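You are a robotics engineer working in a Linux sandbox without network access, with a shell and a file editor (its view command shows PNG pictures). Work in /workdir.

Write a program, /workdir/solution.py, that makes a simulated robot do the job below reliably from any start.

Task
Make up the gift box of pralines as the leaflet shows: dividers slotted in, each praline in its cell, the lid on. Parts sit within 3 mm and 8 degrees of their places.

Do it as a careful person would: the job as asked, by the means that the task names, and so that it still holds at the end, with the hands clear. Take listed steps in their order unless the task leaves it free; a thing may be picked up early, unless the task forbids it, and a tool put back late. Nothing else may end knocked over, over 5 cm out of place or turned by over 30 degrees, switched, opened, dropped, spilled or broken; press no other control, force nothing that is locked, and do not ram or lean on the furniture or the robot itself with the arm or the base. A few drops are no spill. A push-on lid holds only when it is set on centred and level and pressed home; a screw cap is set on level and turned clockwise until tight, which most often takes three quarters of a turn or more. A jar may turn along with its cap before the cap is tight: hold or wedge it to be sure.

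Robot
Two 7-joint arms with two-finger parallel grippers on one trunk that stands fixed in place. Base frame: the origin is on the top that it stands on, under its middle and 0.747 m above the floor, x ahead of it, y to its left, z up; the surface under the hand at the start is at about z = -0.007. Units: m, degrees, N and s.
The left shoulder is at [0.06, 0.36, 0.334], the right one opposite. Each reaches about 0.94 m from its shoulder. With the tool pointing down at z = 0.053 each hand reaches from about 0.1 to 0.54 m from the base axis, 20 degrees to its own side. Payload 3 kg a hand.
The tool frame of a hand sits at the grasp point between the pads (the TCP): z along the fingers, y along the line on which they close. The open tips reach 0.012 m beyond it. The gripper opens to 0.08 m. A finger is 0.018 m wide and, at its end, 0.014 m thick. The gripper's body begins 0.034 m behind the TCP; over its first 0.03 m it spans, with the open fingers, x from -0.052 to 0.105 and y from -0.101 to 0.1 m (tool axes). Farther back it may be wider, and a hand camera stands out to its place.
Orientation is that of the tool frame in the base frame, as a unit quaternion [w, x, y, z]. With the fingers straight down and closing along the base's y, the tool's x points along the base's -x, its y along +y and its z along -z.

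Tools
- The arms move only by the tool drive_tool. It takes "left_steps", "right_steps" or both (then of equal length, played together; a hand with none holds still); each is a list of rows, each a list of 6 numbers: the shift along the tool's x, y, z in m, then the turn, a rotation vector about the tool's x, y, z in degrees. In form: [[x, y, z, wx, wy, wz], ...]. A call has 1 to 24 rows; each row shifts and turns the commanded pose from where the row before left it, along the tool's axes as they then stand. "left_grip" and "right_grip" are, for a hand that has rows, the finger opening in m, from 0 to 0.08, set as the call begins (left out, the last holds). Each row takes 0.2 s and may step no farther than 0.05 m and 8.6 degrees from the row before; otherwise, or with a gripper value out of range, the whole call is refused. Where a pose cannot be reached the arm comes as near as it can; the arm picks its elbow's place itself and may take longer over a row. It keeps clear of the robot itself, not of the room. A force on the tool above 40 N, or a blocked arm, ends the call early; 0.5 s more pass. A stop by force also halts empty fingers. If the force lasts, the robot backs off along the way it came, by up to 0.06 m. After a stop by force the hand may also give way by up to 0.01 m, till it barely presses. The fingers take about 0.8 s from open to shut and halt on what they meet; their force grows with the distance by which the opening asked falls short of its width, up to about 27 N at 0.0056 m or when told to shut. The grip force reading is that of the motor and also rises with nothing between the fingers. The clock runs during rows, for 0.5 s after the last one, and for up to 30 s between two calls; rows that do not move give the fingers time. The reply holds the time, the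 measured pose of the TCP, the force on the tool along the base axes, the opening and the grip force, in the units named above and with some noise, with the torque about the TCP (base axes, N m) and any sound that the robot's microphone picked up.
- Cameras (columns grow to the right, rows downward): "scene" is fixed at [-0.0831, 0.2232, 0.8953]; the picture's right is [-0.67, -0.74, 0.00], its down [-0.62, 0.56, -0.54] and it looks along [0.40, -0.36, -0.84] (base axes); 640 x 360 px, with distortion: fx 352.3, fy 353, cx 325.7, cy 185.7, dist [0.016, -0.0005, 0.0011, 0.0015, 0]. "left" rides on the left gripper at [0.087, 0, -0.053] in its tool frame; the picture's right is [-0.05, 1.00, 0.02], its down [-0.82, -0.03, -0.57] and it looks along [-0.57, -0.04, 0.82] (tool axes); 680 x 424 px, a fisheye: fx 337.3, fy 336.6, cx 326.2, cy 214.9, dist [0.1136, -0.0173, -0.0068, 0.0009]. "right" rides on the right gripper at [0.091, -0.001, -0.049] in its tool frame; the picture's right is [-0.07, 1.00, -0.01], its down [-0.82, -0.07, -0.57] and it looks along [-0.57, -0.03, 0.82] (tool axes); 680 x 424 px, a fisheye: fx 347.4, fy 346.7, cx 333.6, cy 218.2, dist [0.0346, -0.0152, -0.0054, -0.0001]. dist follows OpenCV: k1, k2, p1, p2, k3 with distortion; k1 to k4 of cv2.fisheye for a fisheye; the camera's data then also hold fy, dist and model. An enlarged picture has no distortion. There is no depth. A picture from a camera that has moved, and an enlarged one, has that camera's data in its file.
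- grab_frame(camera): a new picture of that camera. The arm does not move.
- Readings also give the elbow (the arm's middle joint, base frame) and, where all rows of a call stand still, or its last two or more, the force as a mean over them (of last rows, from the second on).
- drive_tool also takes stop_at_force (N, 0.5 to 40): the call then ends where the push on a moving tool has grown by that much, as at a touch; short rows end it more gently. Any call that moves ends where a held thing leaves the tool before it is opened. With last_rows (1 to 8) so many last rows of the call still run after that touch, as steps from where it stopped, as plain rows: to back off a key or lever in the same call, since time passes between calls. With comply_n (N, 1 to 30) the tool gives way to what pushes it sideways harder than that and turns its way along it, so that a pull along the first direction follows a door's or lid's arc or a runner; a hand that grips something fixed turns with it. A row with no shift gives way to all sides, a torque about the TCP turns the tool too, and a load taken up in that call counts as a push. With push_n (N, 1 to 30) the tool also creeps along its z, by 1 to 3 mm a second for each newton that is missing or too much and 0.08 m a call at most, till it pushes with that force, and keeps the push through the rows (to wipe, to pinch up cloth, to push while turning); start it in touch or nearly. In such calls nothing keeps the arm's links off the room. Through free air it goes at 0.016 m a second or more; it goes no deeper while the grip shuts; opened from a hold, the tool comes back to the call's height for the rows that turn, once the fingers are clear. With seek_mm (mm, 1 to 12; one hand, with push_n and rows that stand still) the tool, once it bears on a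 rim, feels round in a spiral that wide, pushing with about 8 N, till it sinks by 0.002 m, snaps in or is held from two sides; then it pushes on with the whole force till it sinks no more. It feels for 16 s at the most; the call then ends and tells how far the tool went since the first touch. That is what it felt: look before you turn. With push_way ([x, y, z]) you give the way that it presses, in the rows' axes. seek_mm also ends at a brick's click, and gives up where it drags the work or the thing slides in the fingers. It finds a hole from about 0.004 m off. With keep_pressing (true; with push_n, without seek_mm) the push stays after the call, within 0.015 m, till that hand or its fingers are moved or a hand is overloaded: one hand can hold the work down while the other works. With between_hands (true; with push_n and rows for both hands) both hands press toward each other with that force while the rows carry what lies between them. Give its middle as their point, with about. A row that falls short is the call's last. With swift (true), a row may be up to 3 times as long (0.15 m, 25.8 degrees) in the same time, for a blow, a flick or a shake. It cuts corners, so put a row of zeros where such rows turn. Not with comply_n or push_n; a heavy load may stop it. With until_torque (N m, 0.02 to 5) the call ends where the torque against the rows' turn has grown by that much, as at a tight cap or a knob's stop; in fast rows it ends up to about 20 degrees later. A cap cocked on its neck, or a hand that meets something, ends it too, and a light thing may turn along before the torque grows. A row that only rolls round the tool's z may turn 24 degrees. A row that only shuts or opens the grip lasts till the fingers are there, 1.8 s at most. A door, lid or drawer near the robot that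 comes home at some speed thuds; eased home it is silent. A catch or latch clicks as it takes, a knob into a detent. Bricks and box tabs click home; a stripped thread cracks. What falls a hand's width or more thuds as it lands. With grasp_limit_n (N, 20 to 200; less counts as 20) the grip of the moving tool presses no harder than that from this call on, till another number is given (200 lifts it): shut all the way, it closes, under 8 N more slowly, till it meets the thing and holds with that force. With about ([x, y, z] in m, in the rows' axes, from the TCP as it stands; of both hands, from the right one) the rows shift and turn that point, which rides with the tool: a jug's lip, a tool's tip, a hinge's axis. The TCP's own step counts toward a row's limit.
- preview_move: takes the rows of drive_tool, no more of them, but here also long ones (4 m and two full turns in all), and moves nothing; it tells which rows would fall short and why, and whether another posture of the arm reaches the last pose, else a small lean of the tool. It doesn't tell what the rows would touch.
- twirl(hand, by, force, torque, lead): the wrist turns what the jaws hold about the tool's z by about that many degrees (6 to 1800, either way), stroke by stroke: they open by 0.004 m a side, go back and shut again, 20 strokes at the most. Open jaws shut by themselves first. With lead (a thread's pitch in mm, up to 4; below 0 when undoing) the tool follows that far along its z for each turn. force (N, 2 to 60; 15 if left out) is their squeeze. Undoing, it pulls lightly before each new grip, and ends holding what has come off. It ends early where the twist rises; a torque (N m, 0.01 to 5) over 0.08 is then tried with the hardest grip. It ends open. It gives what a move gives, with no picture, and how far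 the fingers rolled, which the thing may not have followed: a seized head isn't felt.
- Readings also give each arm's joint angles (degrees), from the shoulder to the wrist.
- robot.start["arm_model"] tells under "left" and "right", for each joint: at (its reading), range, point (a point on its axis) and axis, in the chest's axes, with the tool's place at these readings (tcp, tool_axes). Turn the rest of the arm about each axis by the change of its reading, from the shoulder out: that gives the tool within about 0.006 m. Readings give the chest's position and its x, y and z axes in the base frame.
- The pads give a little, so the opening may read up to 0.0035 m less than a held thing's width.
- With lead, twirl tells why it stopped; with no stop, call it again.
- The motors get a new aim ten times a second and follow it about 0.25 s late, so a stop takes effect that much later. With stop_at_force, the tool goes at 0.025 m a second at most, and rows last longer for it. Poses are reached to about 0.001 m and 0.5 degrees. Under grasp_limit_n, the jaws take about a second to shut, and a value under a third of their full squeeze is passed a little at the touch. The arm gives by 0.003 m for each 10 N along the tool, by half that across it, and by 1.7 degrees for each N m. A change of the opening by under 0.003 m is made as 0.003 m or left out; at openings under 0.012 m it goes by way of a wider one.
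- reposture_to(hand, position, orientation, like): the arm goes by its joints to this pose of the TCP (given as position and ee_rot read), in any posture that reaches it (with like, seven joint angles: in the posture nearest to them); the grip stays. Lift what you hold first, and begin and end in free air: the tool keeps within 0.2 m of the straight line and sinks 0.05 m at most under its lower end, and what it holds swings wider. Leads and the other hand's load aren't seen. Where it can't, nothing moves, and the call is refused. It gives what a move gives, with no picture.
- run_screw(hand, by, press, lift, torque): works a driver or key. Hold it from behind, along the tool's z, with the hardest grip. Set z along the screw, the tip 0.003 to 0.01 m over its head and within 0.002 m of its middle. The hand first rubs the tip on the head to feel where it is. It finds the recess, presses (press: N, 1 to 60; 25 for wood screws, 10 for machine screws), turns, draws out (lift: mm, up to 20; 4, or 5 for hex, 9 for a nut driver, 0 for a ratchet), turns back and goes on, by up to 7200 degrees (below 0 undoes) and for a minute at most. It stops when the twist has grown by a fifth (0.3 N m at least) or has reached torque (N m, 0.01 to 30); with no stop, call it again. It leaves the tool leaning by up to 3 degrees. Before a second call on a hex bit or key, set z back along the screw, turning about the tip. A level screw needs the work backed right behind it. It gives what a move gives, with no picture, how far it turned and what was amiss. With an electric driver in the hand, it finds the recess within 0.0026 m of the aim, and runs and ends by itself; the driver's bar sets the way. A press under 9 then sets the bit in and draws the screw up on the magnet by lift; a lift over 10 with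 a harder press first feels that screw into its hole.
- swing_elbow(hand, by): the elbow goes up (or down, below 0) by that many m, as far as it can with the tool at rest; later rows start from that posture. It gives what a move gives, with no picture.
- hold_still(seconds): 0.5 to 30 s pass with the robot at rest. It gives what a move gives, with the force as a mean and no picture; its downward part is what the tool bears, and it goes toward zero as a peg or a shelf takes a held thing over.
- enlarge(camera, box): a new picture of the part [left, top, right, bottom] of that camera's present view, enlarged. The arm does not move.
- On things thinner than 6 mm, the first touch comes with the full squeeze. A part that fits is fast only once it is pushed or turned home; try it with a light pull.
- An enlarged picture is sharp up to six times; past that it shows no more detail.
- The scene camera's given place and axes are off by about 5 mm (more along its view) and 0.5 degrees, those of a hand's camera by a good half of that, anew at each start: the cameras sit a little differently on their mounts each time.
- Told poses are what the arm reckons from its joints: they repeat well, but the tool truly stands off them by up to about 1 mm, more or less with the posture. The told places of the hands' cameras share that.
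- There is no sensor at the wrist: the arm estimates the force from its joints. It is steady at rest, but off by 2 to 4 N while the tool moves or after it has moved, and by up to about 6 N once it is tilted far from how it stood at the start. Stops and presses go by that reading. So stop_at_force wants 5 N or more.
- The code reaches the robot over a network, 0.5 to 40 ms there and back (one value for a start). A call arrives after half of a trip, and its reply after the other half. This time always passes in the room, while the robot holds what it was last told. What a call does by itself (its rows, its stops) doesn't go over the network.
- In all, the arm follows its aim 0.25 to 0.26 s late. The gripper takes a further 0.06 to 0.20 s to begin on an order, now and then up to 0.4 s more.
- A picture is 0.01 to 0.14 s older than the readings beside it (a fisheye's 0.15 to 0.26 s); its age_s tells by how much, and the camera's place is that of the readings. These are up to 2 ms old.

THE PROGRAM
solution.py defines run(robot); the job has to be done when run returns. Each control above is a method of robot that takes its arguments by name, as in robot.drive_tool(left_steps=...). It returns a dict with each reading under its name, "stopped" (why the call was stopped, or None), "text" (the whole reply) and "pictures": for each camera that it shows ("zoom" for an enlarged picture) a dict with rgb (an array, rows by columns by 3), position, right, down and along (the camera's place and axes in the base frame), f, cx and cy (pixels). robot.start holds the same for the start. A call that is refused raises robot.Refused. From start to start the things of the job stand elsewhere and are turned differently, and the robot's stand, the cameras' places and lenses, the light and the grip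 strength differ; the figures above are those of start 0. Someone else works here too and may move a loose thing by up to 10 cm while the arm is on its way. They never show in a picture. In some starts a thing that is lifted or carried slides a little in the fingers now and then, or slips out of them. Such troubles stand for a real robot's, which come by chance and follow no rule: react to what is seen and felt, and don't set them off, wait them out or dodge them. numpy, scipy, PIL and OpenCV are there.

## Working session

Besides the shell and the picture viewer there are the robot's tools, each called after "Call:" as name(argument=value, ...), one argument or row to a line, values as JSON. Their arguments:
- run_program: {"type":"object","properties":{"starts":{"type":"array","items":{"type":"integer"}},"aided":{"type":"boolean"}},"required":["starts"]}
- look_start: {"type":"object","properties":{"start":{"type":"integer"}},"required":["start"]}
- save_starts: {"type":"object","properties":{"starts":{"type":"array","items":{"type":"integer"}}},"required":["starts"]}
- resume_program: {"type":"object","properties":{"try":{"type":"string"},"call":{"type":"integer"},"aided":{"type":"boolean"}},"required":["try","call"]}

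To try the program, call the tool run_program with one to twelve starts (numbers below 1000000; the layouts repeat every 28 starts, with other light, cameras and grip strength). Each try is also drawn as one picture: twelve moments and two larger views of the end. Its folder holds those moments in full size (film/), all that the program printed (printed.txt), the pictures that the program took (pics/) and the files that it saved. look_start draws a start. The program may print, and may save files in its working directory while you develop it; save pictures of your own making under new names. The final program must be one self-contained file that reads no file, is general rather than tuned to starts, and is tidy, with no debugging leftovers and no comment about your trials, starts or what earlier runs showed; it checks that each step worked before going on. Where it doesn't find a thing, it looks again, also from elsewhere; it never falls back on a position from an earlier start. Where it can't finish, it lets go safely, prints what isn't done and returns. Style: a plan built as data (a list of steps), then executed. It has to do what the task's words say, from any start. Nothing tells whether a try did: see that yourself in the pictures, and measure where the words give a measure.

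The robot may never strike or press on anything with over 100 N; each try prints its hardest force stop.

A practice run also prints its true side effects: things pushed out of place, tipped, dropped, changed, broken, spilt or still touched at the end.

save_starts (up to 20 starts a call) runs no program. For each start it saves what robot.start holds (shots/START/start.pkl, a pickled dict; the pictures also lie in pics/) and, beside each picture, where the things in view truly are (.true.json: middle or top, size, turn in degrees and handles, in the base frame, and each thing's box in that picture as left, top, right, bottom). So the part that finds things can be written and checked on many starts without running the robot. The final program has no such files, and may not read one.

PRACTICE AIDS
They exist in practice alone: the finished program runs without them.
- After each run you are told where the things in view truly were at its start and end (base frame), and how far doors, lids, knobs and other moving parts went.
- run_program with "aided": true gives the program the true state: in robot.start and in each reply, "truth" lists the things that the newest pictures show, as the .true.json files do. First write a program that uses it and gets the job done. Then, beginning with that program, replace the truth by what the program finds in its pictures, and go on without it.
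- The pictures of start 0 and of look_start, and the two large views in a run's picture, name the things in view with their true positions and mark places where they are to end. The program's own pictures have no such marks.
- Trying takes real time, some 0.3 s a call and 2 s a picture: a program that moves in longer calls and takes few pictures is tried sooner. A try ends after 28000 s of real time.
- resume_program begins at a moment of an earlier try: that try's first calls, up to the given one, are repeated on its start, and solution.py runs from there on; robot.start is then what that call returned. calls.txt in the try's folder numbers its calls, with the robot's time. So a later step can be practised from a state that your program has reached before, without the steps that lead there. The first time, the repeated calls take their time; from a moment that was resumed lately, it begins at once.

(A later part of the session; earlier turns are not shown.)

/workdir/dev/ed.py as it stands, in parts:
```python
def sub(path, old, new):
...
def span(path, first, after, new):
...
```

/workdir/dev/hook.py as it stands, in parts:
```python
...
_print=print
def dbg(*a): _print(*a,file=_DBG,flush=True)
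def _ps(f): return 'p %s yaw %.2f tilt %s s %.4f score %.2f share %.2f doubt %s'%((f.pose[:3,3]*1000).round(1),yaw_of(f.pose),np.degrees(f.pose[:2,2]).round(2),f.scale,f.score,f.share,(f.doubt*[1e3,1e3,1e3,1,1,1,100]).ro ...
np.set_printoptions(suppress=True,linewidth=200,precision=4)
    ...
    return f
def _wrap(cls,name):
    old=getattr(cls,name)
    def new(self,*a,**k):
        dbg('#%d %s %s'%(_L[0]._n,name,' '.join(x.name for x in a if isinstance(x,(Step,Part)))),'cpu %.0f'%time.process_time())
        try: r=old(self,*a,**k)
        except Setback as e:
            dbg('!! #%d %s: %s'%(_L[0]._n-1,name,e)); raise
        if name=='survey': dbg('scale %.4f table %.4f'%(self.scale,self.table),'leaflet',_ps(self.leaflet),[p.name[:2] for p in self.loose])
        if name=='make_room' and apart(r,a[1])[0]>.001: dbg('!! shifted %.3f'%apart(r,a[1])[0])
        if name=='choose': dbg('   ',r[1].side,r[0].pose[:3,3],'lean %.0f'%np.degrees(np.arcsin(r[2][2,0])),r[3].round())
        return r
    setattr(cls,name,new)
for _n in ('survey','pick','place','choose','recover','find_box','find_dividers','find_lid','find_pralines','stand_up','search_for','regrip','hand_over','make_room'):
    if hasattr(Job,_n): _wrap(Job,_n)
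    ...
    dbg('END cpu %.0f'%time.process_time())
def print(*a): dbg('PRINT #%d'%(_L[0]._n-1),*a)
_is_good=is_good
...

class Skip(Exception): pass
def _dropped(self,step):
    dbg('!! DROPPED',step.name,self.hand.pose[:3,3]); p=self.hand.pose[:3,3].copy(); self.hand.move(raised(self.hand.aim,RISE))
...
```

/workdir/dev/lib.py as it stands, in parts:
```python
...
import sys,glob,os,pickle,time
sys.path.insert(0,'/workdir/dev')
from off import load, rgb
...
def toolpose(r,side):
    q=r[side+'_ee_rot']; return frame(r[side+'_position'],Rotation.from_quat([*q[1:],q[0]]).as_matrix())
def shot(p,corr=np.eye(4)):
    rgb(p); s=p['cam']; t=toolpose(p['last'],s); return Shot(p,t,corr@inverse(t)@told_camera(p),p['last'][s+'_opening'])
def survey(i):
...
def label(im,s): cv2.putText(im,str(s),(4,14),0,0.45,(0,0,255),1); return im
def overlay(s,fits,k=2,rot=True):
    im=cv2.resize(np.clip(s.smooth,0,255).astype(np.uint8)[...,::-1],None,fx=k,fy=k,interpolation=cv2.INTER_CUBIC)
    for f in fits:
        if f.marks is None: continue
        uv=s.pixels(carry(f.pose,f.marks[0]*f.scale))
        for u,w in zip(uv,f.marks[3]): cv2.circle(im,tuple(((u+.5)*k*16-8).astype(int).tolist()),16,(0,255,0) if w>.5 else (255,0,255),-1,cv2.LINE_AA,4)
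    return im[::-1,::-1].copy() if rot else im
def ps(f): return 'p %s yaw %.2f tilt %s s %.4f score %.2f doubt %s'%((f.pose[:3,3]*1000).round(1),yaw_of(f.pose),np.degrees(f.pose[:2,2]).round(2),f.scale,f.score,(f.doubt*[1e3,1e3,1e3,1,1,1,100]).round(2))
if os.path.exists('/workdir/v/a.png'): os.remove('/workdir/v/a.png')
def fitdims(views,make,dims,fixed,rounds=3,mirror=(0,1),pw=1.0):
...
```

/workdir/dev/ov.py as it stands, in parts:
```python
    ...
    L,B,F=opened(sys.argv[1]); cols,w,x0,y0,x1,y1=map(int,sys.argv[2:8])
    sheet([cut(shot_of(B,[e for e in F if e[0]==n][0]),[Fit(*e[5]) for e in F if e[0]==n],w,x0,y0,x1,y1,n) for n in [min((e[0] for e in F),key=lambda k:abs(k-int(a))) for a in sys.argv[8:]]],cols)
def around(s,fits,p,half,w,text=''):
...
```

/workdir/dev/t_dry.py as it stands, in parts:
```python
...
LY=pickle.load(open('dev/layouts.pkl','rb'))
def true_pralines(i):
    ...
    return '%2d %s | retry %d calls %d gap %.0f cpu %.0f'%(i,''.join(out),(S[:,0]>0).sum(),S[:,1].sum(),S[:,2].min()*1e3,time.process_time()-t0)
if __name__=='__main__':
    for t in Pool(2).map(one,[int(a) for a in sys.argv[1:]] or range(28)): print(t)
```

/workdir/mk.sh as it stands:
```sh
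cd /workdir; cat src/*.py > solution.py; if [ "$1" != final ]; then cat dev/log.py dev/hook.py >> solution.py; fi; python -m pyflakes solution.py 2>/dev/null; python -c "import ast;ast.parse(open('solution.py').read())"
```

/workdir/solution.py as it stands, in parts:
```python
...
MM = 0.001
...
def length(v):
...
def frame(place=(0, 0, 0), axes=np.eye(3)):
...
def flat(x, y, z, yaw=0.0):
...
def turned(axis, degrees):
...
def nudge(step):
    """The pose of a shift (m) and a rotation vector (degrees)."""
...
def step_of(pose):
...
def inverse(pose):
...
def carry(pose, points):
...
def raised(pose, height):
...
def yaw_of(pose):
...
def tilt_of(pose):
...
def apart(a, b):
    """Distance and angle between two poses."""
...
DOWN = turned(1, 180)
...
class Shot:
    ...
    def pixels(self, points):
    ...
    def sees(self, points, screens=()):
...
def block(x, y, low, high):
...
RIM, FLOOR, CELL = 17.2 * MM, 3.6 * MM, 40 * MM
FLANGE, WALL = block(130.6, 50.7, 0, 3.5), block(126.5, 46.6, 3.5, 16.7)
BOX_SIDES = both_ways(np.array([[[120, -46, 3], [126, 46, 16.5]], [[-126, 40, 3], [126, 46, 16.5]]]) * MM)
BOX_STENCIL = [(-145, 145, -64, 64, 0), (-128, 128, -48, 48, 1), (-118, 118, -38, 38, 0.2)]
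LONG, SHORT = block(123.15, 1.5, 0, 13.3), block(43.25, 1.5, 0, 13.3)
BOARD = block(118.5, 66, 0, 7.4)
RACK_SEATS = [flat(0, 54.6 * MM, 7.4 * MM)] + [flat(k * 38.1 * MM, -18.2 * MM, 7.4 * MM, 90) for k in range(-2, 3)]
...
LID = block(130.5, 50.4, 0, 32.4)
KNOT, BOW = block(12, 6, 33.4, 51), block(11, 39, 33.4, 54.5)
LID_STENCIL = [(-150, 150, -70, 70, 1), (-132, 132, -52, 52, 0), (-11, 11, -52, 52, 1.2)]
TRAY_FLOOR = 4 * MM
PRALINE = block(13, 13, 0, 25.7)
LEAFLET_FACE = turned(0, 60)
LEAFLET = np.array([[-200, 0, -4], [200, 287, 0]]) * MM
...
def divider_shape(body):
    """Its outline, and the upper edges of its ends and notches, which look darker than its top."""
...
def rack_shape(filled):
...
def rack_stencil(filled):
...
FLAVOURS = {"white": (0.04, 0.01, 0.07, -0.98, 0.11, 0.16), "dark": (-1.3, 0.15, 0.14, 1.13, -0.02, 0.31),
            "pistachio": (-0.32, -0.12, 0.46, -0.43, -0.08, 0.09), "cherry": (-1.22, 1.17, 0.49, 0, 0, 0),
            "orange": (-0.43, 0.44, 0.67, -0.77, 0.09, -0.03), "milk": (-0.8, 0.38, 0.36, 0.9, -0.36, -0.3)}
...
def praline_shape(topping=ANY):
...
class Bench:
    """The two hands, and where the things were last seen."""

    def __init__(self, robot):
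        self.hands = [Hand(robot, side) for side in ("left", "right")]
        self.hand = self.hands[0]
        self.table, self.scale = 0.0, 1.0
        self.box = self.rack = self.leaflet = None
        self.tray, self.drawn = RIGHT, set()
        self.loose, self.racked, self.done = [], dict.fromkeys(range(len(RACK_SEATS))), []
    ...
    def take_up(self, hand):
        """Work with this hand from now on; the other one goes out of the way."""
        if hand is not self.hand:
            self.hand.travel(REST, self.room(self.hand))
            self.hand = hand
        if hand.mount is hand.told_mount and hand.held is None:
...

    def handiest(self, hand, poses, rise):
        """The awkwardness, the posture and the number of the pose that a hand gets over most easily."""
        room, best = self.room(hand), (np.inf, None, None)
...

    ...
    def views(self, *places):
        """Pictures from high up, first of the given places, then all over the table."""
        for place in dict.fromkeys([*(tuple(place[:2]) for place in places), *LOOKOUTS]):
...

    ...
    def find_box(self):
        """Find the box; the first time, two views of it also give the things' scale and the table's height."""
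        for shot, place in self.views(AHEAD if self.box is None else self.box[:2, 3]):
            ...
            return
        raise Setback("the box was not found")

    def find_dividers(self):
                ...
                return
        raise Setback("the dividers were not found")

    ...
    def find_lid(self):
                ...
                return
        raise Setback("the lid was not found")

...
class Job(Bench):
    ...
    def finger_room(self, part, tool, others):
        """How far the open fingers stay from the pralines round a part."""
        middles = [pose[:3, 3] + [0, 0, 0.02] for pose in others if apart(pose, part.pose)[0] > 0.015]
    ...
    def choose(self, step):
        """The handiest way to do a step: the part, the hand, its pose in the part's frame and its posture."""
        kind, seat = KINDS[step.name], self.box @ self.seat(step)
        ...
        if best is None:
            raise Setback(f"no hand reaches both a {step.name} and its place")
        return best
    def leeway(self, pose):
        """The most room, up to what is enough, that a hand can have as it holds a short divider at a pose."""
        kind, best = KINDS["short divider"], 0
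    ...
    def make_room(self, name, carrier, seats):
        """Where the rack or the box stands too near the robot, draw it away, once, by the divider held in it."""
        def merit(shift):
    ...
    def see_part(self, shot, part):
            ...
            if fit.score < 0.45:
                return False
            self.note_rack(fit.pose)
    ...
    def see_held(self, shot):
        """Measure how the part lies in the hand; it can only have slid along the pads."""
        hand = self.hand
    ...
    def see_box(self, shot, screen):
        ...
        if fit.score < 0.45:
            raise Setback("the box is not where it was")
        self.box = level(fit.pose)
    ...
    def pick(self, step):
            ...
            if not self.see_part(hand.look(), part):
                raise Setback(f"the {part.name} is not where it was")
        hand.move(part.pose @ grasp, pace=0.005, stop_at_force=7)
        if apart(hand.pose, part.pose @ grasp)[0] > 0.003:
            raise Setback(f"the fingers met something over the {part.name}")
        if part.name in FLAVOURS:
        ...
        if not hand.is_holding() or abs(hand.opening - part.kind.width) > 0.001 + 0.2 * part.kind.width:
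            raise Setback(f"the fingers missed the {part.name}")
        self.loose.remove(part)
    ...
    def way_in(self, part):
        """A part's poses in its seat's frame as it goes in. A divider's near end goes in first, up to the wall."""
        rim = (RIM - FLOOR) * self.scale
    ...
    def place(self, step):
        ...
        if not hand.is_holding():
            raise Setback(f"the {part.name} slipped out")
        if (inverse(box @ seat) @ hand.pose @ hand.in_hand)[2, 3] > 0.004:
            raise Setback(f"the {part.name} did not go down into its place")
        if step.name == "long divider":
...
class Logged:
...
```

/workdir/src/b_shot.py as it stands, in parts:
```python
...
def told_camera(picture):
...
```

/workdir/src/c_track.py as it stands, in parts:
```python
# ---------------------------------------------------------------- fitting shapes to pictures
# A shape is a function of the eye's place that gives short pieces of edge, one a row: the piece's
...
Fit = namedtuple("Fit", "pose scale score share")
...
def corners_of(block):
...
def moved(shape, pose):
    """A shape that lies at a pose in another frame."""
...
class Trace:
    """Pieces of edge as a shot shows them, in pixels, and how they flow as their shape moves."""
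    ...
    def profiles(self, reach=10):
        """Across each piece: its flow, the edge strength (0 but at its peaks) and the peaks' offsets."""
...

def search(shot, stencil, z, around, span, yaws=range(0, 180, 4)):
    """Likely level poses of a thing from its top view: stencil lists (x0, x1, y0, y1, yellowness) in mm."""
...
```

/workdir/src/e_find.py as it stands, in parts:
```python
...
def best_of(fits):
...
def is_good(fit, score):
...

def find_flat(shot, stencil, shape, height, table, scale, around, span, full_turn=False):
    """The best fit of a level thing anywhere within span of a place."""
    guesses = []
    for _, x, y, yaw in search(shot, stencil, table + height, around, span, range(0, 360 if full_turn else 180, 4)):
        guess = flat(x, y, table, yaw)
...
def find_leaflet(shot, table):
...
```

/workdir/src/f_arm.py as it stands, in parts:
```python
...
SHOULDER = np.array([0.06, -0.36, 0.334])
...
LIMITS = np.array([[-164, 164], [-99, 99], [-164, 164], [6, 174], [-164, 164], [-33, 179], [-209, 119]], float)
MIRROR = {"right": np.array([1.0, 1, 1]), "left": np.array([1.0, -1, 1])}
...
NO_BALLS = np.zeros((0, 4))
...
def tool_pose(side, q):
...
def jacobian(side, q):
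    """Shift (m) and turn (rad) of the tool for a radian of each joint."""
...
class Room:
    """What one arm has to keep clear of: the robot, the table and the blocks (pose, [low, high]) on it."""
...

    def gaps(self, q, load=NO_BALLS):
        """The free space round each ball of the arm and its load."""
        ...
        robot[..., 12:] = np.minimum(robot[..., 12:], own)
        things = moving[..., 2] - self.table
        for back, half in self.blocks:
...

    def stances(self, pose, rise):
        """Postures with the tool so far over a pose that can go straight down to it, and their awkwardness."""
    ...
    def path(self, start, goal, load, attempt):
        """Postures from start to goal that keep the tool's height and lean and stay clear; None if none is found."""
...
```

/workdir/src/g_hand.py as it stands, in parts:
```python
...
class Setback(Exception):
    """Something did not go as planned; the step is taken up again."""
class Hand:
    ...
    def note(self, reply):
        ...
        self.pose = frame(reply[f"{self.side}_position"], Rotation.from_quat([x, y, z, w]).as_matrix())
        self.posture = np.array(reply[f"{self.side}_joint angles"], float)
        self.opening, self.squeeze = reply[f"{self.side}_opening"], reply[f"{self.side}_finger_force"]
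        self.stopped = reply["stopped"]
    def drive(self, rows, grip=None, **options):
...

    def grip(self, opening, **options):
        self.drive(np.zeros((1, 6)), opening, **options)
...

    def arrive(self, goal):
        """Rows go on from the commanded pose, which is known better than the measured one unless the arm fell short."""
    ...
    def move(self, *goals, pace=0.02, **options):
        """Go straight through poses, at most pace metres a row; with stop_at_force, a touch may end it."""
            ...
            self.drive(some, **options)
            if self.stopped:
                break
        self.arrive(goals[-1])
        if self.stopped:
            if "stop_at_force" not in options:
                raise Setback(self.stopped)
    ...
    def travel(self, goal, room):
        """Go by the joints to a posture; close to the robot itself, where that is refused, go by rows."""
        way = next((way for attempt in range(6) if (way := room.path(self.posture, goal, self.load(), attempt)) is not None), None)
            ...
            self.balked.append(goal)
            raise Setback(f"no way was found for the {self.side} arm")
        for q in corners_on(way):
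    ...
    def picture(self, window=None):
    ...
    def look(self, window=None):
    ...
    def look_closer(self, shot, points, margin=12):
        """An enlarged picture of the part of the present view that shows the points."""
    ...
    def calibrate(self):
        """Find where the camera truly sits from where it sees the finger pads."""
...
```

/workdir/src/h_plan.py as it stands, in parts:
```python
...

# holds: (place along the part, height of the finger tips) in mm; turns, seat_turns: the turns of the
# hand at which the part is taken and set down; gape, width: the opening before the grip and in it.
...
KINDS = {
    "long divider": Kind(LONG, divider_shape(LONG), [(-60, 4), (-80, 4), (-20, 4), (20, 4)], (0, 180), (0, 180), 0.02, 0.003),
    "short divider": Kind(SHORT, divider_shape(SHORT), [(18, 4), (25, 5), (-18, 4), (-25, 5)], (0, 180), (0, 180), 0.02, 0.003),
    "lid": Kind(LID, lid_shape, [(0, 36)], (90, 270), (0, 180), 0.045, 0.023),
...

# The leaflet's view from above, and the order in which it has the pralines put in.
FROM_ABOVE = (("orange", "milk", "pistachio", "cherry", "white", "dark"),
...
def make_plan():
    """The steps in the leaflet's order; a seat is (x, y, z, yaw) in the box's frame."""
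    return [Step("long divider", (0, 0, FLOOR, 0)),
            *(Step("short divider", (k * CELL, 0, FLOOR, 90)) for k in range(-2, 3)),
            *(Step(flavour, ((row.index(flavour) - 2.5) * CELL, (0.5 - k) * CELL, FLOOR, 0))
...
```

```bash
cd /workdir/dev; python - <<'E'
from ed import *
# ---- find
sub('src/e_find.py','around, span, full_turn=False):','around, span, yaws=range(0, 180, 4)):')
sub('src/e_find.py','around, span, range(0, 360 if full_turn else 180, 4)):','around, span, yaws):')
sub('src/c_track.py','def search(shot, stencil, z, around, span, yaws=range(0, 180, 4)):','def search(shot, stencil, z, around, span, yaws):')
# ---- arm
sub('src/f_arm.py','''    def gaps(self, q, load=NO_BALLS):''','''    def clearance(self, points):
        """How far points lie from the nearest block."""
        nearest = np.ones(points.shape[:-1])
        for back, half in self.blocks:
            beyond = np.abs(carry(back, points)) - half
            nearest = np.minimum(nearest, length(np.maximum(beyond, 0)) + np.minimum(beyond.max(-1), 0))
        return nearest

    def gaps(self, q, load=NO_BALLS):''')
span('src/f_arm.py','        things = moving[..., 2] - self.table','    def stances','''        return np.min([robot, moving[..., 2] - self.table, self.clearance(moving)], 0) - radii[10:]

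''')
# ---- hand
span('src/g_hand.py','    def grip(self, opening','    def arrive','''    def grip(self, opening):
        self.drive(np.zeros((1, 6)), opening)
        if self.stopped:
            self.aim = self.pose

    def pause(self):
        self.note(self.robot.hold_still(seconds=0.5))

    def pinch(self, width):
        """Hold something frail lightly: close up to it, then shut by the jaws' smallest step."""
        for play in (0.7 * MM, 0.4 * MM, 0.1 * MM):
            self.grip(width + play)
            self.grip(self.opening - 2.35 * MM)
            if self.squeeze > 1.5:
                return
            self.grip(width + 8 * MM)

    def is_holding(self):
        return self.opening > 1.5 * MM and self.squeeze > 0.7

''')
sub('src/g_hand.py','''        """Go by the joints to a posture; close to the robot itself, where that is refused, go by rows."""''',
'''        """Go by the joints to a posture, or by rows where that is refused; False if there is no way."""''')
sub('src/g_hand.py','''            raise Setback(f"no way was found for the {self.side} arm")''','''            return False''')
sub('src/g_hand.py','''            if self.stopped:
                raise Setback(self.stopped)

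    def load''','''            if self.stopped:
                raise Setback(self.stopped)
        return True

    def load''')
# ---- plan
span('src/h_plan.py','# holds: (place','# The leaflet','''# holds: places along the part at which it may be held, and tips: the finger tips' height on it (mm);
# turns, seat_turns: the turns of the hand at which it is taken and put in; gape, width: the opening
# before the grip and in it; play: how far to the side and upward of its seat it may be seen (mm).
Kind = namedtuple("Kind", "body shape holds tips turns seat_turns gape width play")
KINDS = {
    "long divider": Kind(LONG, divider_shape(LONG), (-60, -80, -20, 20), 4, (0, 180), (0, 180), 0.02, 0.003, (3.5, 3)),
    "short divider": Kind(SHORT, divider_shape(SHORT), (18, -18), 4, (0, 180), (0, 180), 0.02, 0.003, (3.5, 3)),
    "lid": Kind(LID, lid_shape, (0,), 36, (90, 270), (0, 180), 0.045, 0.023, (5, 4)),
    **{flavour: Kind(PRALINE, praline_shape(flavour), (0,), 13.8, range(0, 360, 20), (45, 135, 225, 315), 0.0335, 0.0249, (2, 4))
       for flavour in FLAVOURS}}

''')
sub('src/h_plan.py','for k in range(-2, 3)),','for k in (-2, 2, -1, 1, 0)),')
E
cd /workdir; cat > src/i_job.py <<'E'
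# ---------------------------------------------------------------- keeping track of the work

HIGH, RISE = 0.38, 0.045
REST = np.array([-35.0, -25, 0, 140, 0, 65, -35])
AHEAD, LEFT, RIGHT = (0.35, 0.08), (0.38, 0.36), (0.3, -0.25)
LOOKOUTS = (AHEAD, LEFT, RIGHT, (0.55, 0.2), (0.45, -0.4), (0.3, 0.55), (0.25, -0.5), (0.55, -0.1))


class Part:
    def __init__(self, name, pose, scale):
        self.name, self.kind, self.pose, self.body = name, KINDS[name], pose, KINDS[name].body * scale


def level(pose):
    return flat(*pose[:3, 3], yaw_of(pose))


class Bench:
    """The two hands, and where the things were last seen."""

    def __init__(self, robot):
        self.hands = [Hand(robot, side) for side in ("left", "right")]
        self.hand = self.hands[0]
        self.table, self.scale, self.tray = 0.0, 1.0, RIGHT
        self.box = self.rack = self.leaflet = self.stray = None
        self.loose, self.racked, self.done = [], dict.fromkeys(range(len(RACK_SEATS))), []

    def sized(self, pose):
        return frame(pose[:3, 3] * self.scale, pose[:3, :3])

    def seat(self, step):
        return self.sized(flat(*step.seat))

    def other(self, hand):
        return self.hands[hand is self.hands[0]]

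    def contents(self, box):
        return [(box @ self.seat(step), [KINDS[step.name].body * self.scale]) for step in self.done]

    def room(self, hand):
        blocks = [(part.pose, body) for part in self.loose for body in [part.body] + [BOW * self.scale] * (part.name == "lid")]
        if self.box is not None:
            blocks.append((self.box, block(131, 51, 0, 30) * self.scale))
            blocks += [(self.box @ self.seat(step), body * self.scale) for step in self.done if step.name == "lid" for body in (LID, BOW)]
        if self.rack is not None:
            blocks.append((self.rack, BOARD * self.scale))
        if self.leaflet is not None:
            blocks.append((self.leaflet.pose @ LEAFLET_FACE, LEAFLET * self.leaflet.scale * [1.02, 1.02, 35]))
        return Room(hand.side, self.other(hand).posture if hand is self.hand else REST, self.table, blocks, hand.balked)

    def take_up(self, hand):
        """Work with this hand from now on; the other one goes out of the way."""
        if hand is not self.hand:
            self.hand.travel(REST, self.room(self.hand))
            self.hand = hand
        if hand.mount is hand.told_mount:
            hand.calibrate()

    def handiest(self, hand, poses, rise):
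        """The awkwardness, the posture and the number of the pose that a hand gets over most easily."""
        room, best = self.room(hand), (np.inf, None, None)
        for k, pose in enumerate(poses):
            q, cost = room.stances(pose, rise)
            cost = cost + length(q - hand.posture) / 100
            if cost.min(initial=np.inf) < best[0]:
                best = cost.min(), q[cost.argmin()], k
        return best

    def go_over(self, poses, rise):
        """Bring the hand over one of the poses, and tell its number."""
        for _ in range(4):
            _, posture, k = self.handiest(self.hand, poses, rise)
            if posture is not None and self.hand.travel(posture, self.room(self.hand)):
                return k
        raise Setback(f"the {self.hand.side} hand does not get over the place")

    def take_handiest(self, poses, rise):
        self.take_up(min(self.hands, key=lambda hand: min(self.handiest(hand, poses, rise)[0], 1000) + (hand is not self.hand)))

    def view(self, place, distance, yaws=range(-90, 91, 30), leans=(-3, -15)):
        """A picture of a place, as a rule from nearly straight above it."""
        cameras = [flat(*place[:2], self.table, yaw) @ DOWN @ turned(1, lean) @ turned(2, 90) @ frame((0, 0.15 * distance, -distance))
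                   for yaw in yaws for lean in leans]
        self.take_handiest(cameras @ inverse(self.hand.mount), 0)
        self.go_over(cameras @ inverse(self.hand.mount), 0)
        self.hand.grip(0.08)
        shot = self.hand.look()
        if self.leaflet is not None:
            shot.screens.append((self.leaflet.pose @ LEAFLET_FACE, [LEAFLET * self.leaflet.scale]))
        return shot

    def views(self, *places, distance=0.45):
        """Pictures from high up, first of the given places, then all over the table."""
        for place in dict.fromkeys([*(tuple(place[:2]) for place in places), *LOOKOUTS]):
            try:
                yield self.view(place, distance), place
            except Setback as setback:
                print(f"A view was left out: {setback}.")

    def on_table(self, fit):
        return flat(*fit.pose[:2, 3], self.table, yaw_of(fit.pose))

    def survey(self):
        for hand in self.hands:
            hand.move(raised(hand.pose, max(HIGH - hand.pose[2, 3], 0)))
        self.take_up(self.other(self.hand))
        fits = []
        for y in (-0.17, -0.35, 0.02):
            fits.append(find_leaflet(self.view((0.56, y), 0.58, (0,), (-28, -33)), self.table - 0.005))
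            if is_good(fits[-1], 0.53):
                break
        self.leaflet = best_of(fits)
        self.find_box()
        self.find_dividers()
        self.find_lid()
        self.find_pralines()

    def find_box(self):
        """Find the box; the first time, two views of it also give the things' scale and the table's height."""
        for shot, place in self.views(AHEAD if self.box is None else self.box[:2, 3]):
            fit = find_flat(shot, BOX_STENCIL, box_outline, 0.012, self.table, self.scale, place, 0.25)
            if not is_good(fit, 0.35):
                continue
            heights = []
            for distance in (0.45, 0.22)[self.box is not None:]:
                shot = self.view(fit.pose[:2, 3], distance)
                shot = self.hand.look_closer(shot, carry(fit.pose, corners_of(FLANGE) * fit.scale))
                fit = track([shot], box_shape, level(fit.pose), fit.scale, [4, 4, 10, 0.4, 0.4, 1, 0])
                heights.append((shot.eye[2], (shot.eye[2] - fit.pose[2, 3]) / fit.scale))
            if not is_good(fit, 0.45):
                continue
            if self.box is None:
                self.scale, self.table = np.polyfit(*np.transpose(heights)[::-1], 1)
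            about_face = self.box is not None and self.box[:3, 0] @ fit.pose[:3, 0] < 0
            self.box = self.on_table(fit) @ turned(2, 180 * about_face)
            return
        raise Setback("the box was not found")

    def find_dividers(self):
        seats, known = list(self.racked), self.rack
        for shot, place in self.views(LEFT if known is None else known[:2, 3]):
            scope = (place, 0.3, range(0, 360, 4)) if known is None else (known[:2, 3], 0.12, yaw_of(known) + np.arange(-32, 33, 4))
            fit = find_flat(shot, rack_stencil(seats), rack_shape(seats), 0.014, self.table, self.scale, *scope)
            if is_good(fit, 0.42):
                self.loose = [part for part in self.loose if "divider" not in part.name]
                self.rack = self.on_table(fit)
                self.racked = {k: Part("short divider" if k else "long divider", self.rack @ self.sized(RACK_SEATS[k]), self.scale) for k in seats}
                self.loose += self.racked.values()
                return
        raise Setback("the dividers were not found")

    def note_rack(self, pose):
        self.rack = level(pose)
        for k, divider in self.racked.items():
            divider.pose = level(pose @ self.sized(RACK_SEATS[k]))

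    def find_lid(self):
        for shot, place in self.views(*[part.pose[:2, 3] for part in self.loose if part.name == "lid"], LEFT):
            fit = find_flat(shot, LID_STENCIL, lid_shape, 0.03, self.table, self.scale, place, 0.33)
            if is_good(fit, 0.7):
                self.loose = [part for part in self.loose if part.name != "lid"] + [Part("lid", self.on_table(fit), self.scale)]
                return
        raise Setback("the lid was not found")

    def find_pralines(self):
        wanted = {flavour: 2 - [step.name for step in self.done].count(flavour) for flavour in FLAVOURS}
        found = []
        for shot, place in self.views(self.tray, np.add(self.tray, (0.08, -0.08))):
            shot.screens.append((self.box, [block(127, 47, 0, 31) * self.scale]))
            found += find_pralines(shot, self.table + TRAY_FLOOR, self.scale, place, 0.33)
            pralines, least = [], 0
            for sureness, flavour, pose in sorted(found, key=lambda entry: -entry[0]):
                if ([part.name for part in pralines].count(flavour) < wanted[flavour]
                        and all(apart(pose, part.pose)[0] > 0.018 for part in pralines)):
                    pralines, least = pralines + [Part(flavour, pose, self.scale)], sureness
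            self.loose = [part for part in self.loose if part.name not in FLAVOURS] + pralines
            if len(pralines) == sum(wanted.values()) and least > 0.55:
                self.tray = np.median([part.pose[:2, 3] for part in pralines], 0)
                return

    def strike_off(self, part):
        self.loose = [other for other in self.loose if other is not part]
        self.racked = {k: divider for k, divider in self.racked.items() if divider is not part}


# ---------------------------------------------------------------- taking a part and putting it in

ALONG_PADS = np.array([1, 0, 1, 0, 1, 0])
LEANS = (0, 12, -10, 22, -18, 32, 42)


def hold(along, tips, lean):
    """The tool's pose in the frame of a part that it holds across its length, with the finger tips at a height."""
    tool = DOWN @ turned(1, lean) @ frame((0, 0, -6 * MM))
    lowest = carry(tool, np.array([[5, 0, 12.4], [9, 0, 9.5], [-5, 0, 12.4], [-9, 0, 9.5]]) * MM)[:, 2].min()
    return frame((along, 0, tips - lowest)) @ tool


class Packer(Bench):
    def __init__(self, robot):
        super().__init__(robot)
        self.drawn = set()

    def holds(self, kind, lean):
        return [hold(along * MM * self.scale, kind.tips * MM * self.scale, lean) for along in kind.holds]

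    def finger_room(self, part, tool, others):
        """How far the open fingers stay from the pralines round a part."""
        middles = [pose[:3, 3] + [0, 0, 0.02] for pose in others if apart(pose, part.pose)[0] > 0.015]
        local = np.abs(carry(inverse(tool), np.reshape(middles, (-1, 3))))
        beyond = np.abs(local[:, :2] - [0, part.kind.gape * self.scale / 2 + 0.007]) - [0.009, 0.007]
        return length(np.maximum(beyond, 0)).min(initial=1) - 0.013 * self.scale

    def choose(self, step):
        """The handiest way to do a step: the part, the hand, its pose in the part's frame and its posture."""
        kind, seat = KINDS[step.name], self.box @ self.seat(step)
        parts = [self.stray] if self.stray else [part for part in self.loose if part.name == step.name]
        pralines = [part.pose for part in self.loose if part.name in FLAVOURS]
        pralines += [self.box @ self.seat(done) for done in self.done if done.name in FLAVOURS]
        options = sorted(((abs(lean) / 12 + 0.4 * k + 0.5 * (hand is not self.hand), hand, grasp) for hand in self.hands
                          for lean in LEANS for k, grasp in enumerate(self.holds(kind, lean))), key=lambda option: option[0])
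        least, best = np.inf, None
        for penalty, hand, grasp in options:
            if penalty + 1.5 > least:
                break
            room = self.room(hand)
            ends, end_cost = map(np.concatenate, zip(*(room.stances(seat @ turned(2, kind.turns[0] + turn) @ grasp, RISE) for turn in kind.seat_turns)))
            if penalty + end_cost.min(initial=np.inf) + 1.5 >= least:
                continue
            for part, turn in itertools.product(parts, kind.turns):
                tool = part.pose @ turned(2, turn) @ grasp
                crowding = max(0.007 - self.finger_room(part, tool, pralines), 0) / 0.002
                q, cost = room.stances(tool, RISE)
                cost += penalty + crowding ** 2 + length(q - hand.posture) / 250 + (end_cost + length(q[:, None] - ends) / 120).min(1)
                if cost.min(initial=np.inf) < least:
                    least, best = cost.min(), (part, hand, turned(2, turn) @ grasp, q[cost.argmin()])
        if best is None:
            raise Setback(f"no hand reaches both a {step.name} and its place")
        return best

    def leeway(self, pose):
        """The most room, up to what is enough, that a hand can have as it holds a short divider at a pose."""
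        kind, best = KINDS["short divider"], 0
        rooms = [Room(hand.side, REST, self.table, []) for hand in self.hands]
        for grasp, turn, room in itertools.product([grasp for lean in LEANS for grasp in self.holds(kind, lean)], kind.turns, rooms):
            if best < 0.012:
                best = room.gaps(room.stances(pose @ turned(2, turn) @ grasp, RISE)[0]).min(1).max(initial=best)
        return min(best, 0.012)

    def make_room(self, name, carrier, seats):
        """Where the rack or the box stands too near the robot, draw it away, once, by the divider held in it."""
        def merit(shift):
            return min(self.leeway(carrier @ frame((shift, 0, 0)) @ self.sized(seat)) for seat in seats) - 0.05 * abs(shift)

        if name in self.drawn or not seats or merit(0) > 0.007:
            return carrier
        self.drawn.add(name)
        shift = frame(max((0.025, -0.025, 0.04, -0.04), key=merit) * carrier[:3, 0])
        self.hand.move(shift @ self.hand.aim, pace=0.003, stop_at_force=10)
        return shift @ carrier

    def see_part(self, shot, part):
        """Bring a loose part's pose up to date."""
        if part in self.racked.values():
            fit = track([shot], rack_shape(list(self.racked)), self.rack, self.scale, [3, 3, 1, 0.3, 0.3, 1, 0])
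            if fit.score > 0.45:
                return self.note_rack(fit.pose)
        else:
            fit = track([shot], part.kind.shape, part.pose, self.scale, [3, 3, 2, 0.3, 0.3, 0 if part.name in FLAVOURS else 1, 0],
                        [*self.contents(self.box), (self.box, BOX_SIDES * self.scale)])
            if fit.score > 0.5:
                part.pose = level(fit.pose) if tilt_of(fit.pose) < 4 else fit.pose
                return
        raise Setback(f"the {part.name} is not where it was")

    def see_held(self, shot):
        """Measure how the part lies in the hand; it can only have slid along the pads."""
        hand = self.hand
        shape = moved(hand.held.kind.shape, frame(inverse(hand.grasp)[:3, 3] / self.scale, hand.grasp[:3, :3].T))
        slide = nudge(step_of(hand.in_hand @ hand.grasp) * ALONG_PADS)
        slack = [2, 0.3, 2, 0.1, 3, 0.2, 0] if hand.held.name in FLAVOURS else [1, 0.3, 0.7, 0.1, 0.4, 0.2, 0]
        fit = track([shot], shape, shot.tool @ slide, self.scale, slack)
        hand.in_hand = (inverse(shot.tool) @ fit.pose if fit.score > 0.4 else slide) @ inverse(hand.grasp)

    def see_box(self, shot, screen):
        fit = track([shot], box_shape, self.box, self.scale, [2, 2, 1, 0.3, 0.3, 1, 0], [*self.contents(self.box), screen])
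        if fit.score < 0.45:
            raise Setback("the box is not where it was")
        self.box = level(fit.pose)
        return fit.pose

    def pick(self, step):
        part, hand, grasp, posture = self.choose(step)
        self.take_up(hand)
        hand.grip(part.kind.gape * self.scale)
        if not hand.travel(posture, self.room(hand)):
            self.go_over([part.pose @ grasp], RISE)
        for rise in (RISE, 0.02):
            hand.move(raised(part.pose @ grasp, rise))
            self.see_part(hand.look(), part)
        hand.move(part.pose @ grasp, pace=0.005, stop_at_force=7)
        if apart(hand.pose, part.pose @ grasp)[0] > 0.003:
            raise Setback(f"the fingers met something over the {part.name}")
        if part.name in FLAVOURS:
            hand.pinch(part.kind.width * self.scale)
        else:
            hand.grip(0)
        if not hand.is_holding() or abs(hand.opening - part.kind.width) > 0.001 + 0.2 * part.kind.width:
            self.stray = part if "divider" in part.name else self.stray
            raise Setback(f"the fingers missed the {part.name}")
        from_rack = part in self.racked.values()
        self.strike_off(part)
        hand.held, hand.grasp = part, turned(2, part.kind.turns[0] + 180 - yaw_of(grasp)) @ grasp
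        hand.in_hand = inverse(hand.pose) @ part.pose @ grasp @ inverse(hand.grasp)
        if from_rack and part.name == "short divider":
            self.note_rack(self.make_room("rack", self.rack, [RACK_SEATS[k] for k in (1, 5) if k in self.racked]))
        hand.move(raised(hand.aim, RISE), pace=0.01)
        self.see_held(hand.look())

    def way_in(self, part):
        """A part's poses in its seat's frame as it goes in. A divider's near end goes in first, up to the wall."""
        rim = (RIM - FLOOR) * self.scale
        if "divider" not in part.name:
            return [frame((0, 0, rim + 0.006)), frame((0, 0, -0.001 * (part.name == "lid")))]
        heel, up = frame((part.body[0, 0], 0, 0)), 7 if part.name == "short divider" else 3.5
        return [frame((shift * MM, 0, height)) @ heel @ turned(1, -lean) @ inverse(heel) for shift, height, lean in (
            (2.2, rim + 0.005, up), (2.2, rim - 0.005, up), (2, rim - 0.005, up), (-0.5, rim - 0.005, up),
            (-1, rim - 0.005, 0), (-0.5, -0.001, 0))]

    def put_in(self, seat):
        """Line the held part up by eye and lower it into its seat; tell how far short of it it ends."""
        hand, part = self.hand, self.hand.held
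        box, way = self.box, self.way_in(part)
        for pose in (frame((0, 0, RISE)), way[0]):
            hand.move(box @ seat @ pose @ inverse(hand.in_hand), pace=0.01)
            shot = hand.look()
            self.see_held(shot)
            box = self.see_box(shot, (shot.tool @ hand.in_hand, [part.body]))
        tools = box @ seat @ way @ inverse(hand.in_hand)
        hand.move(*tools, pace=0.002, stop_at_force=7)
        if part.name == "lid" and hand.pose[2, 3] - tools[-1][2, 3] < 0.01:
            hand.move(raised(tools[-1], -0.008), pace=0.002, stop_at_force=20)
        if not hand.is_holding():
            raise Setback(f"the {part.name} slipped out")
        return (inverse(box @ seat) @ hand.pose @ hand.in_hand)[2, 3]

    def let_go(self):
        """Open the hand and draw it up; until it is seen in its seat, the part counts as stray."""
        hand = self.hand
        if hand.held is not None:
            self.stray, hand.held = hand.held, None
            self.stray.pose = hand.pose @ hand.in_hand
            self.loose.append(self.stray)
        hand.grip(hand.opening + 0.01)
        hand.move(raised(hand.aim, RISE), pace=0.01)

    def place(self, step):
        hand, part = self.hand, self.hand.held
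        seats = [self.seat(step) @ turned(2, turn) for turn in part.kind.seat_turns]
        seat = seats[self.go_over(self.box @ seats @ inverse(hand.in_hand), RISE)]
        if all(self.put_in(seat @ frame((x * MM, y * MM, 0))) > 0.004 for x, y in ((0, 0), (0.5, 1), (-0.5, -1))):
            raise Setback(f"the {part.name} did not go down into its place")
        if step.name == "long divider":
            self.box = self.make_room("box", self.box, [flat(x * CELL, 0, FLOOR, 90) for x in (-2, 2)])
        self.let_go()

    def check(self, step, lenience):
        """See that the part that was let go sits in its seat."""
        part, seat = self.stray, self.seat(step)
        shot = self.hand.look() if step.name in FLAVOURS else self.view(carry(self.box @ seat, (0, 0.08, 0)), 0.22)
        box, screens = self.box, []
        if step.name != "lid":
            box = self.see_box(shot, (box @ seat, [part.body]))
            screens = [*self.contents(box), (box, BOX_SIDES * self.scale)]
        fit = track([shot], part.kind.shape, box @ seat, self.scale, [1.5, 1.5, 1, 0.5, 0.5, 0.5, 0], screens)
        off = (inverse(box @ seat) @ fit.pose)[:3, 3] / MM
        if fit.score < 0.4 or np.greater((length(off[:2]), off[2]), np.add(part.kind.play, lenience)).any():
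            raise Setback(f"the {part.name} does not sit in its place")
        self.strike_off(part)
        self.stray = None
        self.done.append(step)


E
cat > src/j_recover.py <<'E'
# ---------------------------------------------------------------- making up for setbacks

class Job(Packer):
    def bare_spots(self, part):
        """Level poses on the open table that leave room round a part and lie near the hand."""
        spots = np.array([flat(x, y, self.table, yaw) for x in np.arange(0.27, 0.52, 0.03)
                          for y in np.arange(-0.45, 0.46, 0.03) for yaw in range(0, 360, 30)])
        lines = spots[:, None, :3, 3] + np.linspace(*part.body[:, :1], 9) * spots[:, None, :3, 0]
        room = np.minimum(self.room(self.hand).clearance(lines).min(1) - part.body[1, 1], 0.12)
        reach = length(spots[:, :3, 3] - SHOULDER * MIRROR[self.hand.side])
        return spots[np.argsort(0.05 * length(spots[:, :3, 3] - self.hand.pose[:3, 3]) + np.maximum(reach - 0.68, 0) - room)[:24]]

    def set_down(self):
        """Stand what the hand holds on the open table. A divider first settles between loose fingers."""
        hand = self.hand
        tools = self.bare_spots(hand.held) @ hand.grasp
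        hand.move(raised(tools[self.go_over(tools, RISE)], -0.5 * MM), pace=0.004, stop_at_force=6)
        if hand.opening < 0.005:
            hand.grip(hand.opening + 0.0035)
            hand.grip(0)
        self.let_go()

    def stand_up(self, part):
        """Take a fallen divider by its edges, let it topple onto the lower finger, and stand it on the table."""
        run = part.pose[:3, 0]
        ridge = flat(*carry(part.pose, part.body.mean(0)), yaw_of(part.pose)) @ turned(1, -np.degrees(np.arcsin(run[2])))
        under = carry(inverse(ridge) @ part.pose, corners_of(part.body))[:, 2].min()
        tools = [ridge @ turned(2, turn) @ hold(0, under, 0) for turn in (0, 180)]
        self.take_handiest(tools, RISE)
        hand = self.hand
        hand.grip(0.021)
        hand.move(raised(tools[self.go_over(tools, RISE)], -0.004), pace=0.004, stop_at_force=6)
        hand.grip(0)
        if not hand.is_holding():
            raise Setback(f"the fingers missed the {part.name}")
        self.strike_off(part)
        hand.held, hand.in_hand = part, inverse(hand.pose) @ part.pose
        hand.grasp = hold(0, 1.5 * MM, 0)
        hand.move(raised(hand.aim, RISE), pace=0.01)
        side = np.sign(hand.in_hand[1, 2])
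        spots = self.bare_spots(part)
        self.go_over([raised(spots[0], height) @ turned(2, yaw) @ DOWN @ turned(0, -116 * side)
                      for yaw in range(0, 360, 30) for height in (0.2, 0.26, 0.32)], 0)
        hand.grip(0.0175)
        hand.pause()
        hand.grip(0)
        hand.in_hand = inverse(hand.grasp)
        self.set_down()


E
python - <<'E'
import sys; sys.path.insert(0,'/workdir/dev')
from ed import *
span('dev/hook.py','def _ps(f)','def _wrap','''def _ps(f): return 'p %s yaw %.2f tilt %s s %.4f score %.2f share %.2f'%((f.pose[:3,3]*1000).round(1),yaw_of(f.pose),np.degrees(f.pose[:2,2]).round(2),f.scale,f.score,f.share)
np.set_printoptions(suppress=True,linewidth=200,precision=4)
_track,_L=track,[None]
def _marks(shot,shape,f,screens=()):
    pc=shape(carry(inverse(f.pose),shot.eye)/f.scale); pc=pc[shot.sees(carry(f.pose,pc[:,:3]*f.scale),screens)]
    if len(pc)<8: return None
    _,st,of=Trace(shot,pc,lambda p,m=0: carry(f.pose,p*f.scale)).profiles()
    return carry(f.pose,pc[:,:3]*f.scale),(st*np.exp(-.5*(of/1.2)**2)).max(1)
def track(shots,shape,pose,scale,slack,screens=()):
    import sys
    f=_track(shots,shape,pose,scale,slack,screens); fr=sys._getframe(1); shot=shots[-1]
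    while fr.f_code.co_name in ('<genexpr>','<listcomp>','best_of','<lambda>'): fr=fr.f_back
    who=fr.f_code.co_name
    if not who.startswith('find_') or who in('find_box','find_stray'):
        dbg('   #%d'%(_L[0]._n-1),who,_ps(f) if who not in('see_held','check') else '%s score %.2f share %.2f'%((step_of(inverse(shot.tool if who=='see_held' else pose)@f.pose)*[1e3,1e3,1e3,1,1,1]).round(1),f.score,f.share))
        with open('fits.pkl','ab') as o: pickle.dump((_L[0]._n-1,who,pose,scale,slack,tuple(f),shot.camera,shot.tool,shot.opening,_marks(shot,shape,f,screens)),o)
    return f
''')
span('dev/hook.py','for _n in (','def print(*a)','''for _n in ('survey','pick','place','check','put_in','choose','recover','find_box','find_dividers','find_lid','find_pralines','stand_up','find_stray','set_down','make_room'):
    if hasattr(Job,_n): _wrap(Job,_n)
_run=globals().get('run')
def run(robot):
    _L[0]=robot=Logged(robot)
    try: _run(robot)
    except Exception as e:
        _print('END:',repr(e)[:80]); dbg(traceback.format_exc())
    for c in ('left','right','scene'): robot.grab_frame(camera=c)
    dbg('END cpu %.0f'%time.process_time())
''')
span('dev/hook.py','\nclass Skip',None,'')
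span('dev/lib.py','def overlay','def ps(f)','''def marks(shot,shape,f,screens=()):
    pc=shape(carry(inverse(f.pose),shot.eye)/f.scale); pc=pc[shot.sees(carry(f.pose,pc[:,:3]*f.scale),screens)]
    if len(pc)<8: return None
    _,st,of=Trace(shot,pc,lambda p,m=0: carry(f.pose,p*f.scale)).profiles()
    return carry(f.pose,pc[:,:3]*f.scale),(st*np.exp(-.5*(of/1.2)**2)).max(1)
def overlay(s,ms,k=2,rot=True):
    im=cv2.resize(np.clip(s.smooth,0,255).astype(np.uint8)[...,::-1],None,fx=k,fy=k,interpolation=cv2.INTER_CUBIC)
    for m in ms:
        if m is None: continue
        for u,w in zip(s.pixels(m[0]),m[1]): cv2.circle(im,tuple(((u+.5)*k*16-8).astype(int).tolist()),16,(0,255,0) if w>.5 else (255,0,255),-1,cv2.LINE_AA,4)
    return im[::-1,::-1].copy() if rot else im
''')
span('dev/lib.py','def ps(f)','if os.path','''def ps(f): return 'p %s yaw %.1f zrow %s s %.4f score %.2f share %.2f'%((f.pose[:3,3]*1000).round(1),yaw_of(f.pose),f.pose[2,:3].round(2),f.scale,f.score,f.share)
''')
sub('dev/ov.py','[Fit(*e[5]) for e in F if e[0]==n]','[e[9] for e in F if e[0]==n]')
E
cat > dev/probe_stand.py <<'E'

def _run(robot):
    job=Job(robot); job.survey()
    for step in make_plan()[1::-1]:
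        job.pick(step); h=job.hand; part=h.held
        tools=[raised(s,.022)@turned(0,22)@h.grasp for s in job.bare_spots(part)]
        job.go_over(tools,0.02); h.move(raised(h.aim,-.03),pace=.005,stop_at_force=6); h.grip(.05); job.let_go()
        p=part.pose[:3,3]
        job.view(p,.35); tr=[t for t in robot.grab_frame(camera=job.hand.side)['truth'] if 'divider' in t['name']]
        t=min(tr,key=lambda t: length(np.subtract(t['centre'],p))); dbg('!! TRUTH',t,yaw_of(part.pose))
        for k in (1,-1):
            s=job.view(carry(flat(*t['centre'],t['yaw']),(0,.08*k,0)),.25); job.hand.look_closer(s,carry(flat(*t['centre'],t['yaw']),corners_of(part.body*[1,5,1])))
        yaw=t['yaw']+90*(t['size'][1]>t['size'][0])
        part.pose=flat(*t['centre'],yaw)@turned(0,90)@frame(-part.body.mean(0))
        g=Hand.grip
        def grip(self,o): g(self,o); self.pause(); self.picture(); dbg('!! #%d grip %.4f -> %.4f %.1f'%(robot._n-1,o,self.opening,self.squeeze),self.pose[:3,3])
        Hand.grip=grip
        try: job.stand_up(part)
        finally: Hand.grip=g
        job.view(carry(part.pose,(0,.08,0)),.22); tr=[t for t in robot.grab_frame(camera=job.hand.side)['truth'] if 'divider' in t['name']]
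        dbg('!! TRUTH',min(tr,key=lambda t: length(np.subtract(t['centre'],part.pose[:3,3]))),part.pose[:3,3],yaw_of(part.pose))
        job.stray=None; part.name='x'
E
sh mk.sh; cat dev/probe_stand.py >> solution.py; python dev/replay.py 026_start9 | tail -5; tail -5 /tmp/replay/dbg.txt | cut -c1-200; head -c 600 shots/0/pics/000_scene.true.json
```

```text
diverged at call 40 of 609: reposture_to
#25 find_dividers  cpu 9
   #28 good? find_dividers p [275.7 236.8  -6.2] yaw -84.25 tilt [-0.16  0.32] s 1.0065 score 0.73 share 1.00
#29 find_lid  cpu 10
   #31 good? find_lid p [534.9 322.4  -6. ] yaw 5.12 tilt [0.11 0.01] s 1.0109 score 0.85 share 0.94
#32 find_pralines  cpu 11
{"time_s": 0.0, "things": [{"name": "long praline box", "centre": [0.217, -0.178, 0.001], "size": [0.272, 0.106, 0.018], "yaw": -150.0, "tilt": 0, "foot_top_z": [-0.007, 0.01], "box": [305, 182, 403, 240]}, {"name": "long gold divider", "centre": [0.267, 0.132, 0.007], "size": [0.256, 0.003, 0.014], "yaw": -82.0, "tilt": 0, "foot_top_z": [0.0, 0.014], "box": [219, 230, 291, 304]}, {"name": "short gold divider", "centre": [0.183, 0.201, 0.007], "size": [0.003, 0.09, 0.014], "yaw": -82.0, "tilt": 0, "foot_top_z": [0.0, 0.014], "box": [242, 293, 269, 320]}, {"name": "short gold divider", "centre"
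```

```bash
cd /workdir; cat > dev/fake.py <<'E'
"""kinematic fake robot: the real job code, with fits that return their priors.  fake.py [layouts]"""
from lib import *
import lib
from multiprocessing import Pool
from t_dry import true_pralines, LY
class Fake:
    class Refused(Exception): pass
    def __init__(s):
        s.q={k:REST.copy() for k in MIRROR}; s.aim={k:tool_pose(k,REST) for k in MIRROR}; s.o={k:.08 for k in MIRROR}; s.f={k:0 for k in MIRROR}; s.width=.003; s.n=0; s.short=0
        st=pickle.load(open('shots/0/start.pkl','rb')); s.pic=st['pictures']; s.mount={k:inverse(toolpose(st,k))@told_camera(s.pic[k]) for k in MIRROR}; s.start=s.reply()
    def reply(s):
        r={'stopped':None}; s.n+=1
        for k in MIRROR:
            T=tool_pose(k,s.q[k]); x,y,z,w=Rotation.from_matrix(T[:3,:3]).as_quat()
            r.update({k+'_position':T[:3,3],k+'_ee_rot':[w,x,y,z],k+'_joint angles':s.q[k].copy(),k+'_opening':s.o[k],k+'_finger_force':s.f[k]})
        return r
    def hold_still(s,**k): return s.reply()
    def reposture_to(s,hand,position,orientation,like): s.q[hand]=np.array(like); s.aim[hand]=tool_pose(hand,like); return s.reply()
    def drive_tool(s,**kw):
        for k in MIRROR:
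            rows=np.array(kw.get(k+'_steps',np.zeros((0,6)))); assert len(rows)<=24 and (length(rows[:,:3])<=.05).all() and (length(rows[:,3:])<=8.6).all()
            for row in rows:
                s.aim[k]=s.aim[k]@nudge(row)
                for _ in range(3):
                    T=tool_pose(k,s.q[k]); e=np.r_[s.aim[k][:3,3]-T[:3,3],Rotation.from_matrix(s.aim[k][:3,:3]@T[:3,:3].T).as_rotvec()]
                    s.q[k]=np.clip(s.q[k]+np.degrees(np.linalg.pinv(jacobian(k,s.q[k]))@e),*LIMITS.T)
            if k+'_grip' in kw: s.o[k]=max(kw[k+'_grip'],s.width); s.f[k]=20*(kw[k+'_grip']<s.width)
        return s.reply()
    def grab_frame(s,camera):
        C=tool_pose(camera,s.q[camera])@s.mount[camera]; s.n+=1
        return {'pictures':{camera:dict(s.pic[camera],position=C[:3,3],right=C[:3,0],down=C[:3,1],along=C[:3,2])}}
    def enlarge(s,camera,box): return {'pictures':{'zoom':s.grab_frame(camera)['pictures'][camera]}}
lib.track=lambda shots,shape,pose,scale,slack,screens=(): Fit(pose,scale,1.,1.)
def setup(i):
    R=Fake(); j=Job(R); d=LY[i]; j.hand=j.hands[1]; j.table,j.scale,j.box,j.rack=d['z'],d['scale'],d['box'],level(d['rack'])
    j.leaflet=Fit(d['leaflet'] if i!=13 else flat(.329,-.103,d['z'],-121),1.08,1,1)
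    j.racked={k:Part('short divider' if k else 'long divider',j.rack@j.sized(RACK_SEATS[k]),j.scale) for k in range(6)}
    j.loose=[*j.racked.values(),Part('lid',level(d['lid']),j.scale)]+[Part(n,flat(c[0],c[1],j.table+.004),j.scale) for n,c in true_pralines(i)]
    return R,j
def one(i):
    t0=time.process_time(); R,j=setup(i); out=[]
    for step in make_plan()[:int(os.environ.get('N',99))]:
        R.width=KINDS[step.name].width*j.scale
        try:
            j.pick(step); h=j.hand; g=h.grasp; j.place(step); j.check(step,0)
            out.append(h.side[0]+('%d'%round(-np.degrees(np.arcsin(-g[2,0])))).replace('0','',int(abs(g[2,0])<.01)))
        except Setback as e:
            out.append('!'+str(e)[4:30]+'!'); j.hand.held=None; j.stray=None
    return '%2d %s | %s balked %d calls %d cpu %.0f'%(i,''.join(out),j.drawn or '',sum(len(h.balked) for h in j.hands),R.n,time.process_time()-t0)
if __name__=='__main__':
    for t in Pool(2).map(one,[int(a) for a in sys.argv[1:]] or range(28),1): print(t)
E
cat > dev/t_stand.py <<'E'
from fake import *
def one(i):
    R,j=setup(i); out=[]; t0=time.process_time()
    for step in make_plan()[1::-1]:
      try:
        j.pick(step); part=j.hand.held; j.set_down(); n=R.n
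        part.pose=part.pose@frame((0,0,.0015))@turned(0,90*(-1)**i)@frame(-part.body.mean(0)); p=part.pose[:2,3].round(2)
        j.stand_up(part); out.append('%s %s>%s %d'%(j.hand.side[0],p,part.pose[:2,3].round(2),R.n-n)); j.pick(step); j.place(step); j.check(step,0)
      except Setback as e: out.append('!'+str(e)); j.hand.held=j.stray=None
    return '%2d %s balked %d cpu %.0f'%(i,out,sum(len(h.balked) for h in j.hands),time.process_time()-t0)
for t in Pool(2).map(one,[int(a) for a in sys.argv[1:]] or range(28),1): print(t)
E
(time python dev/fake.py 9 3; python dev/t_stand.py 9 1) 2>&1 | tail -22 | cut -c1-220 | head -c 2500
```

```text
 9 rrrr-10r12l22llllll-10lr32ll-18l-10l-18l |  balked 0 calls 471 cpu 20
 3 rrrr12r22r42r12r22rr22r12r-10r12r12l-10rr22r22l | {'rack'} balked 0 calls 499 cpu 34

real	0m34.991s
user	0m54.237s
sys	0m0.276s
 9 ['r [ 0.43 -0.45]>[ 0.39 -0.45] 22', 'r [ 0.43 -0.21]>[ 0.39 -0.45] 24'] balked 0 cpu 7
 1 ['l [0.3  0.05]>[ 0.39 -0.  ] 20', 'l [0.27 0.07]>[ 0.42 -0.15] 23'] balked 0 cpu 8
```

```bash
cd /workdir; (python dev/fake.py; python dev/t_stand.py | grep -v "balked 0" ) 2>&1 | cut -c1-170 | head -c 4000
```

```text
Still running in the background as job /tmp/bash_jobs.1000/1ef27b6396f5 (pid 7234).
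```

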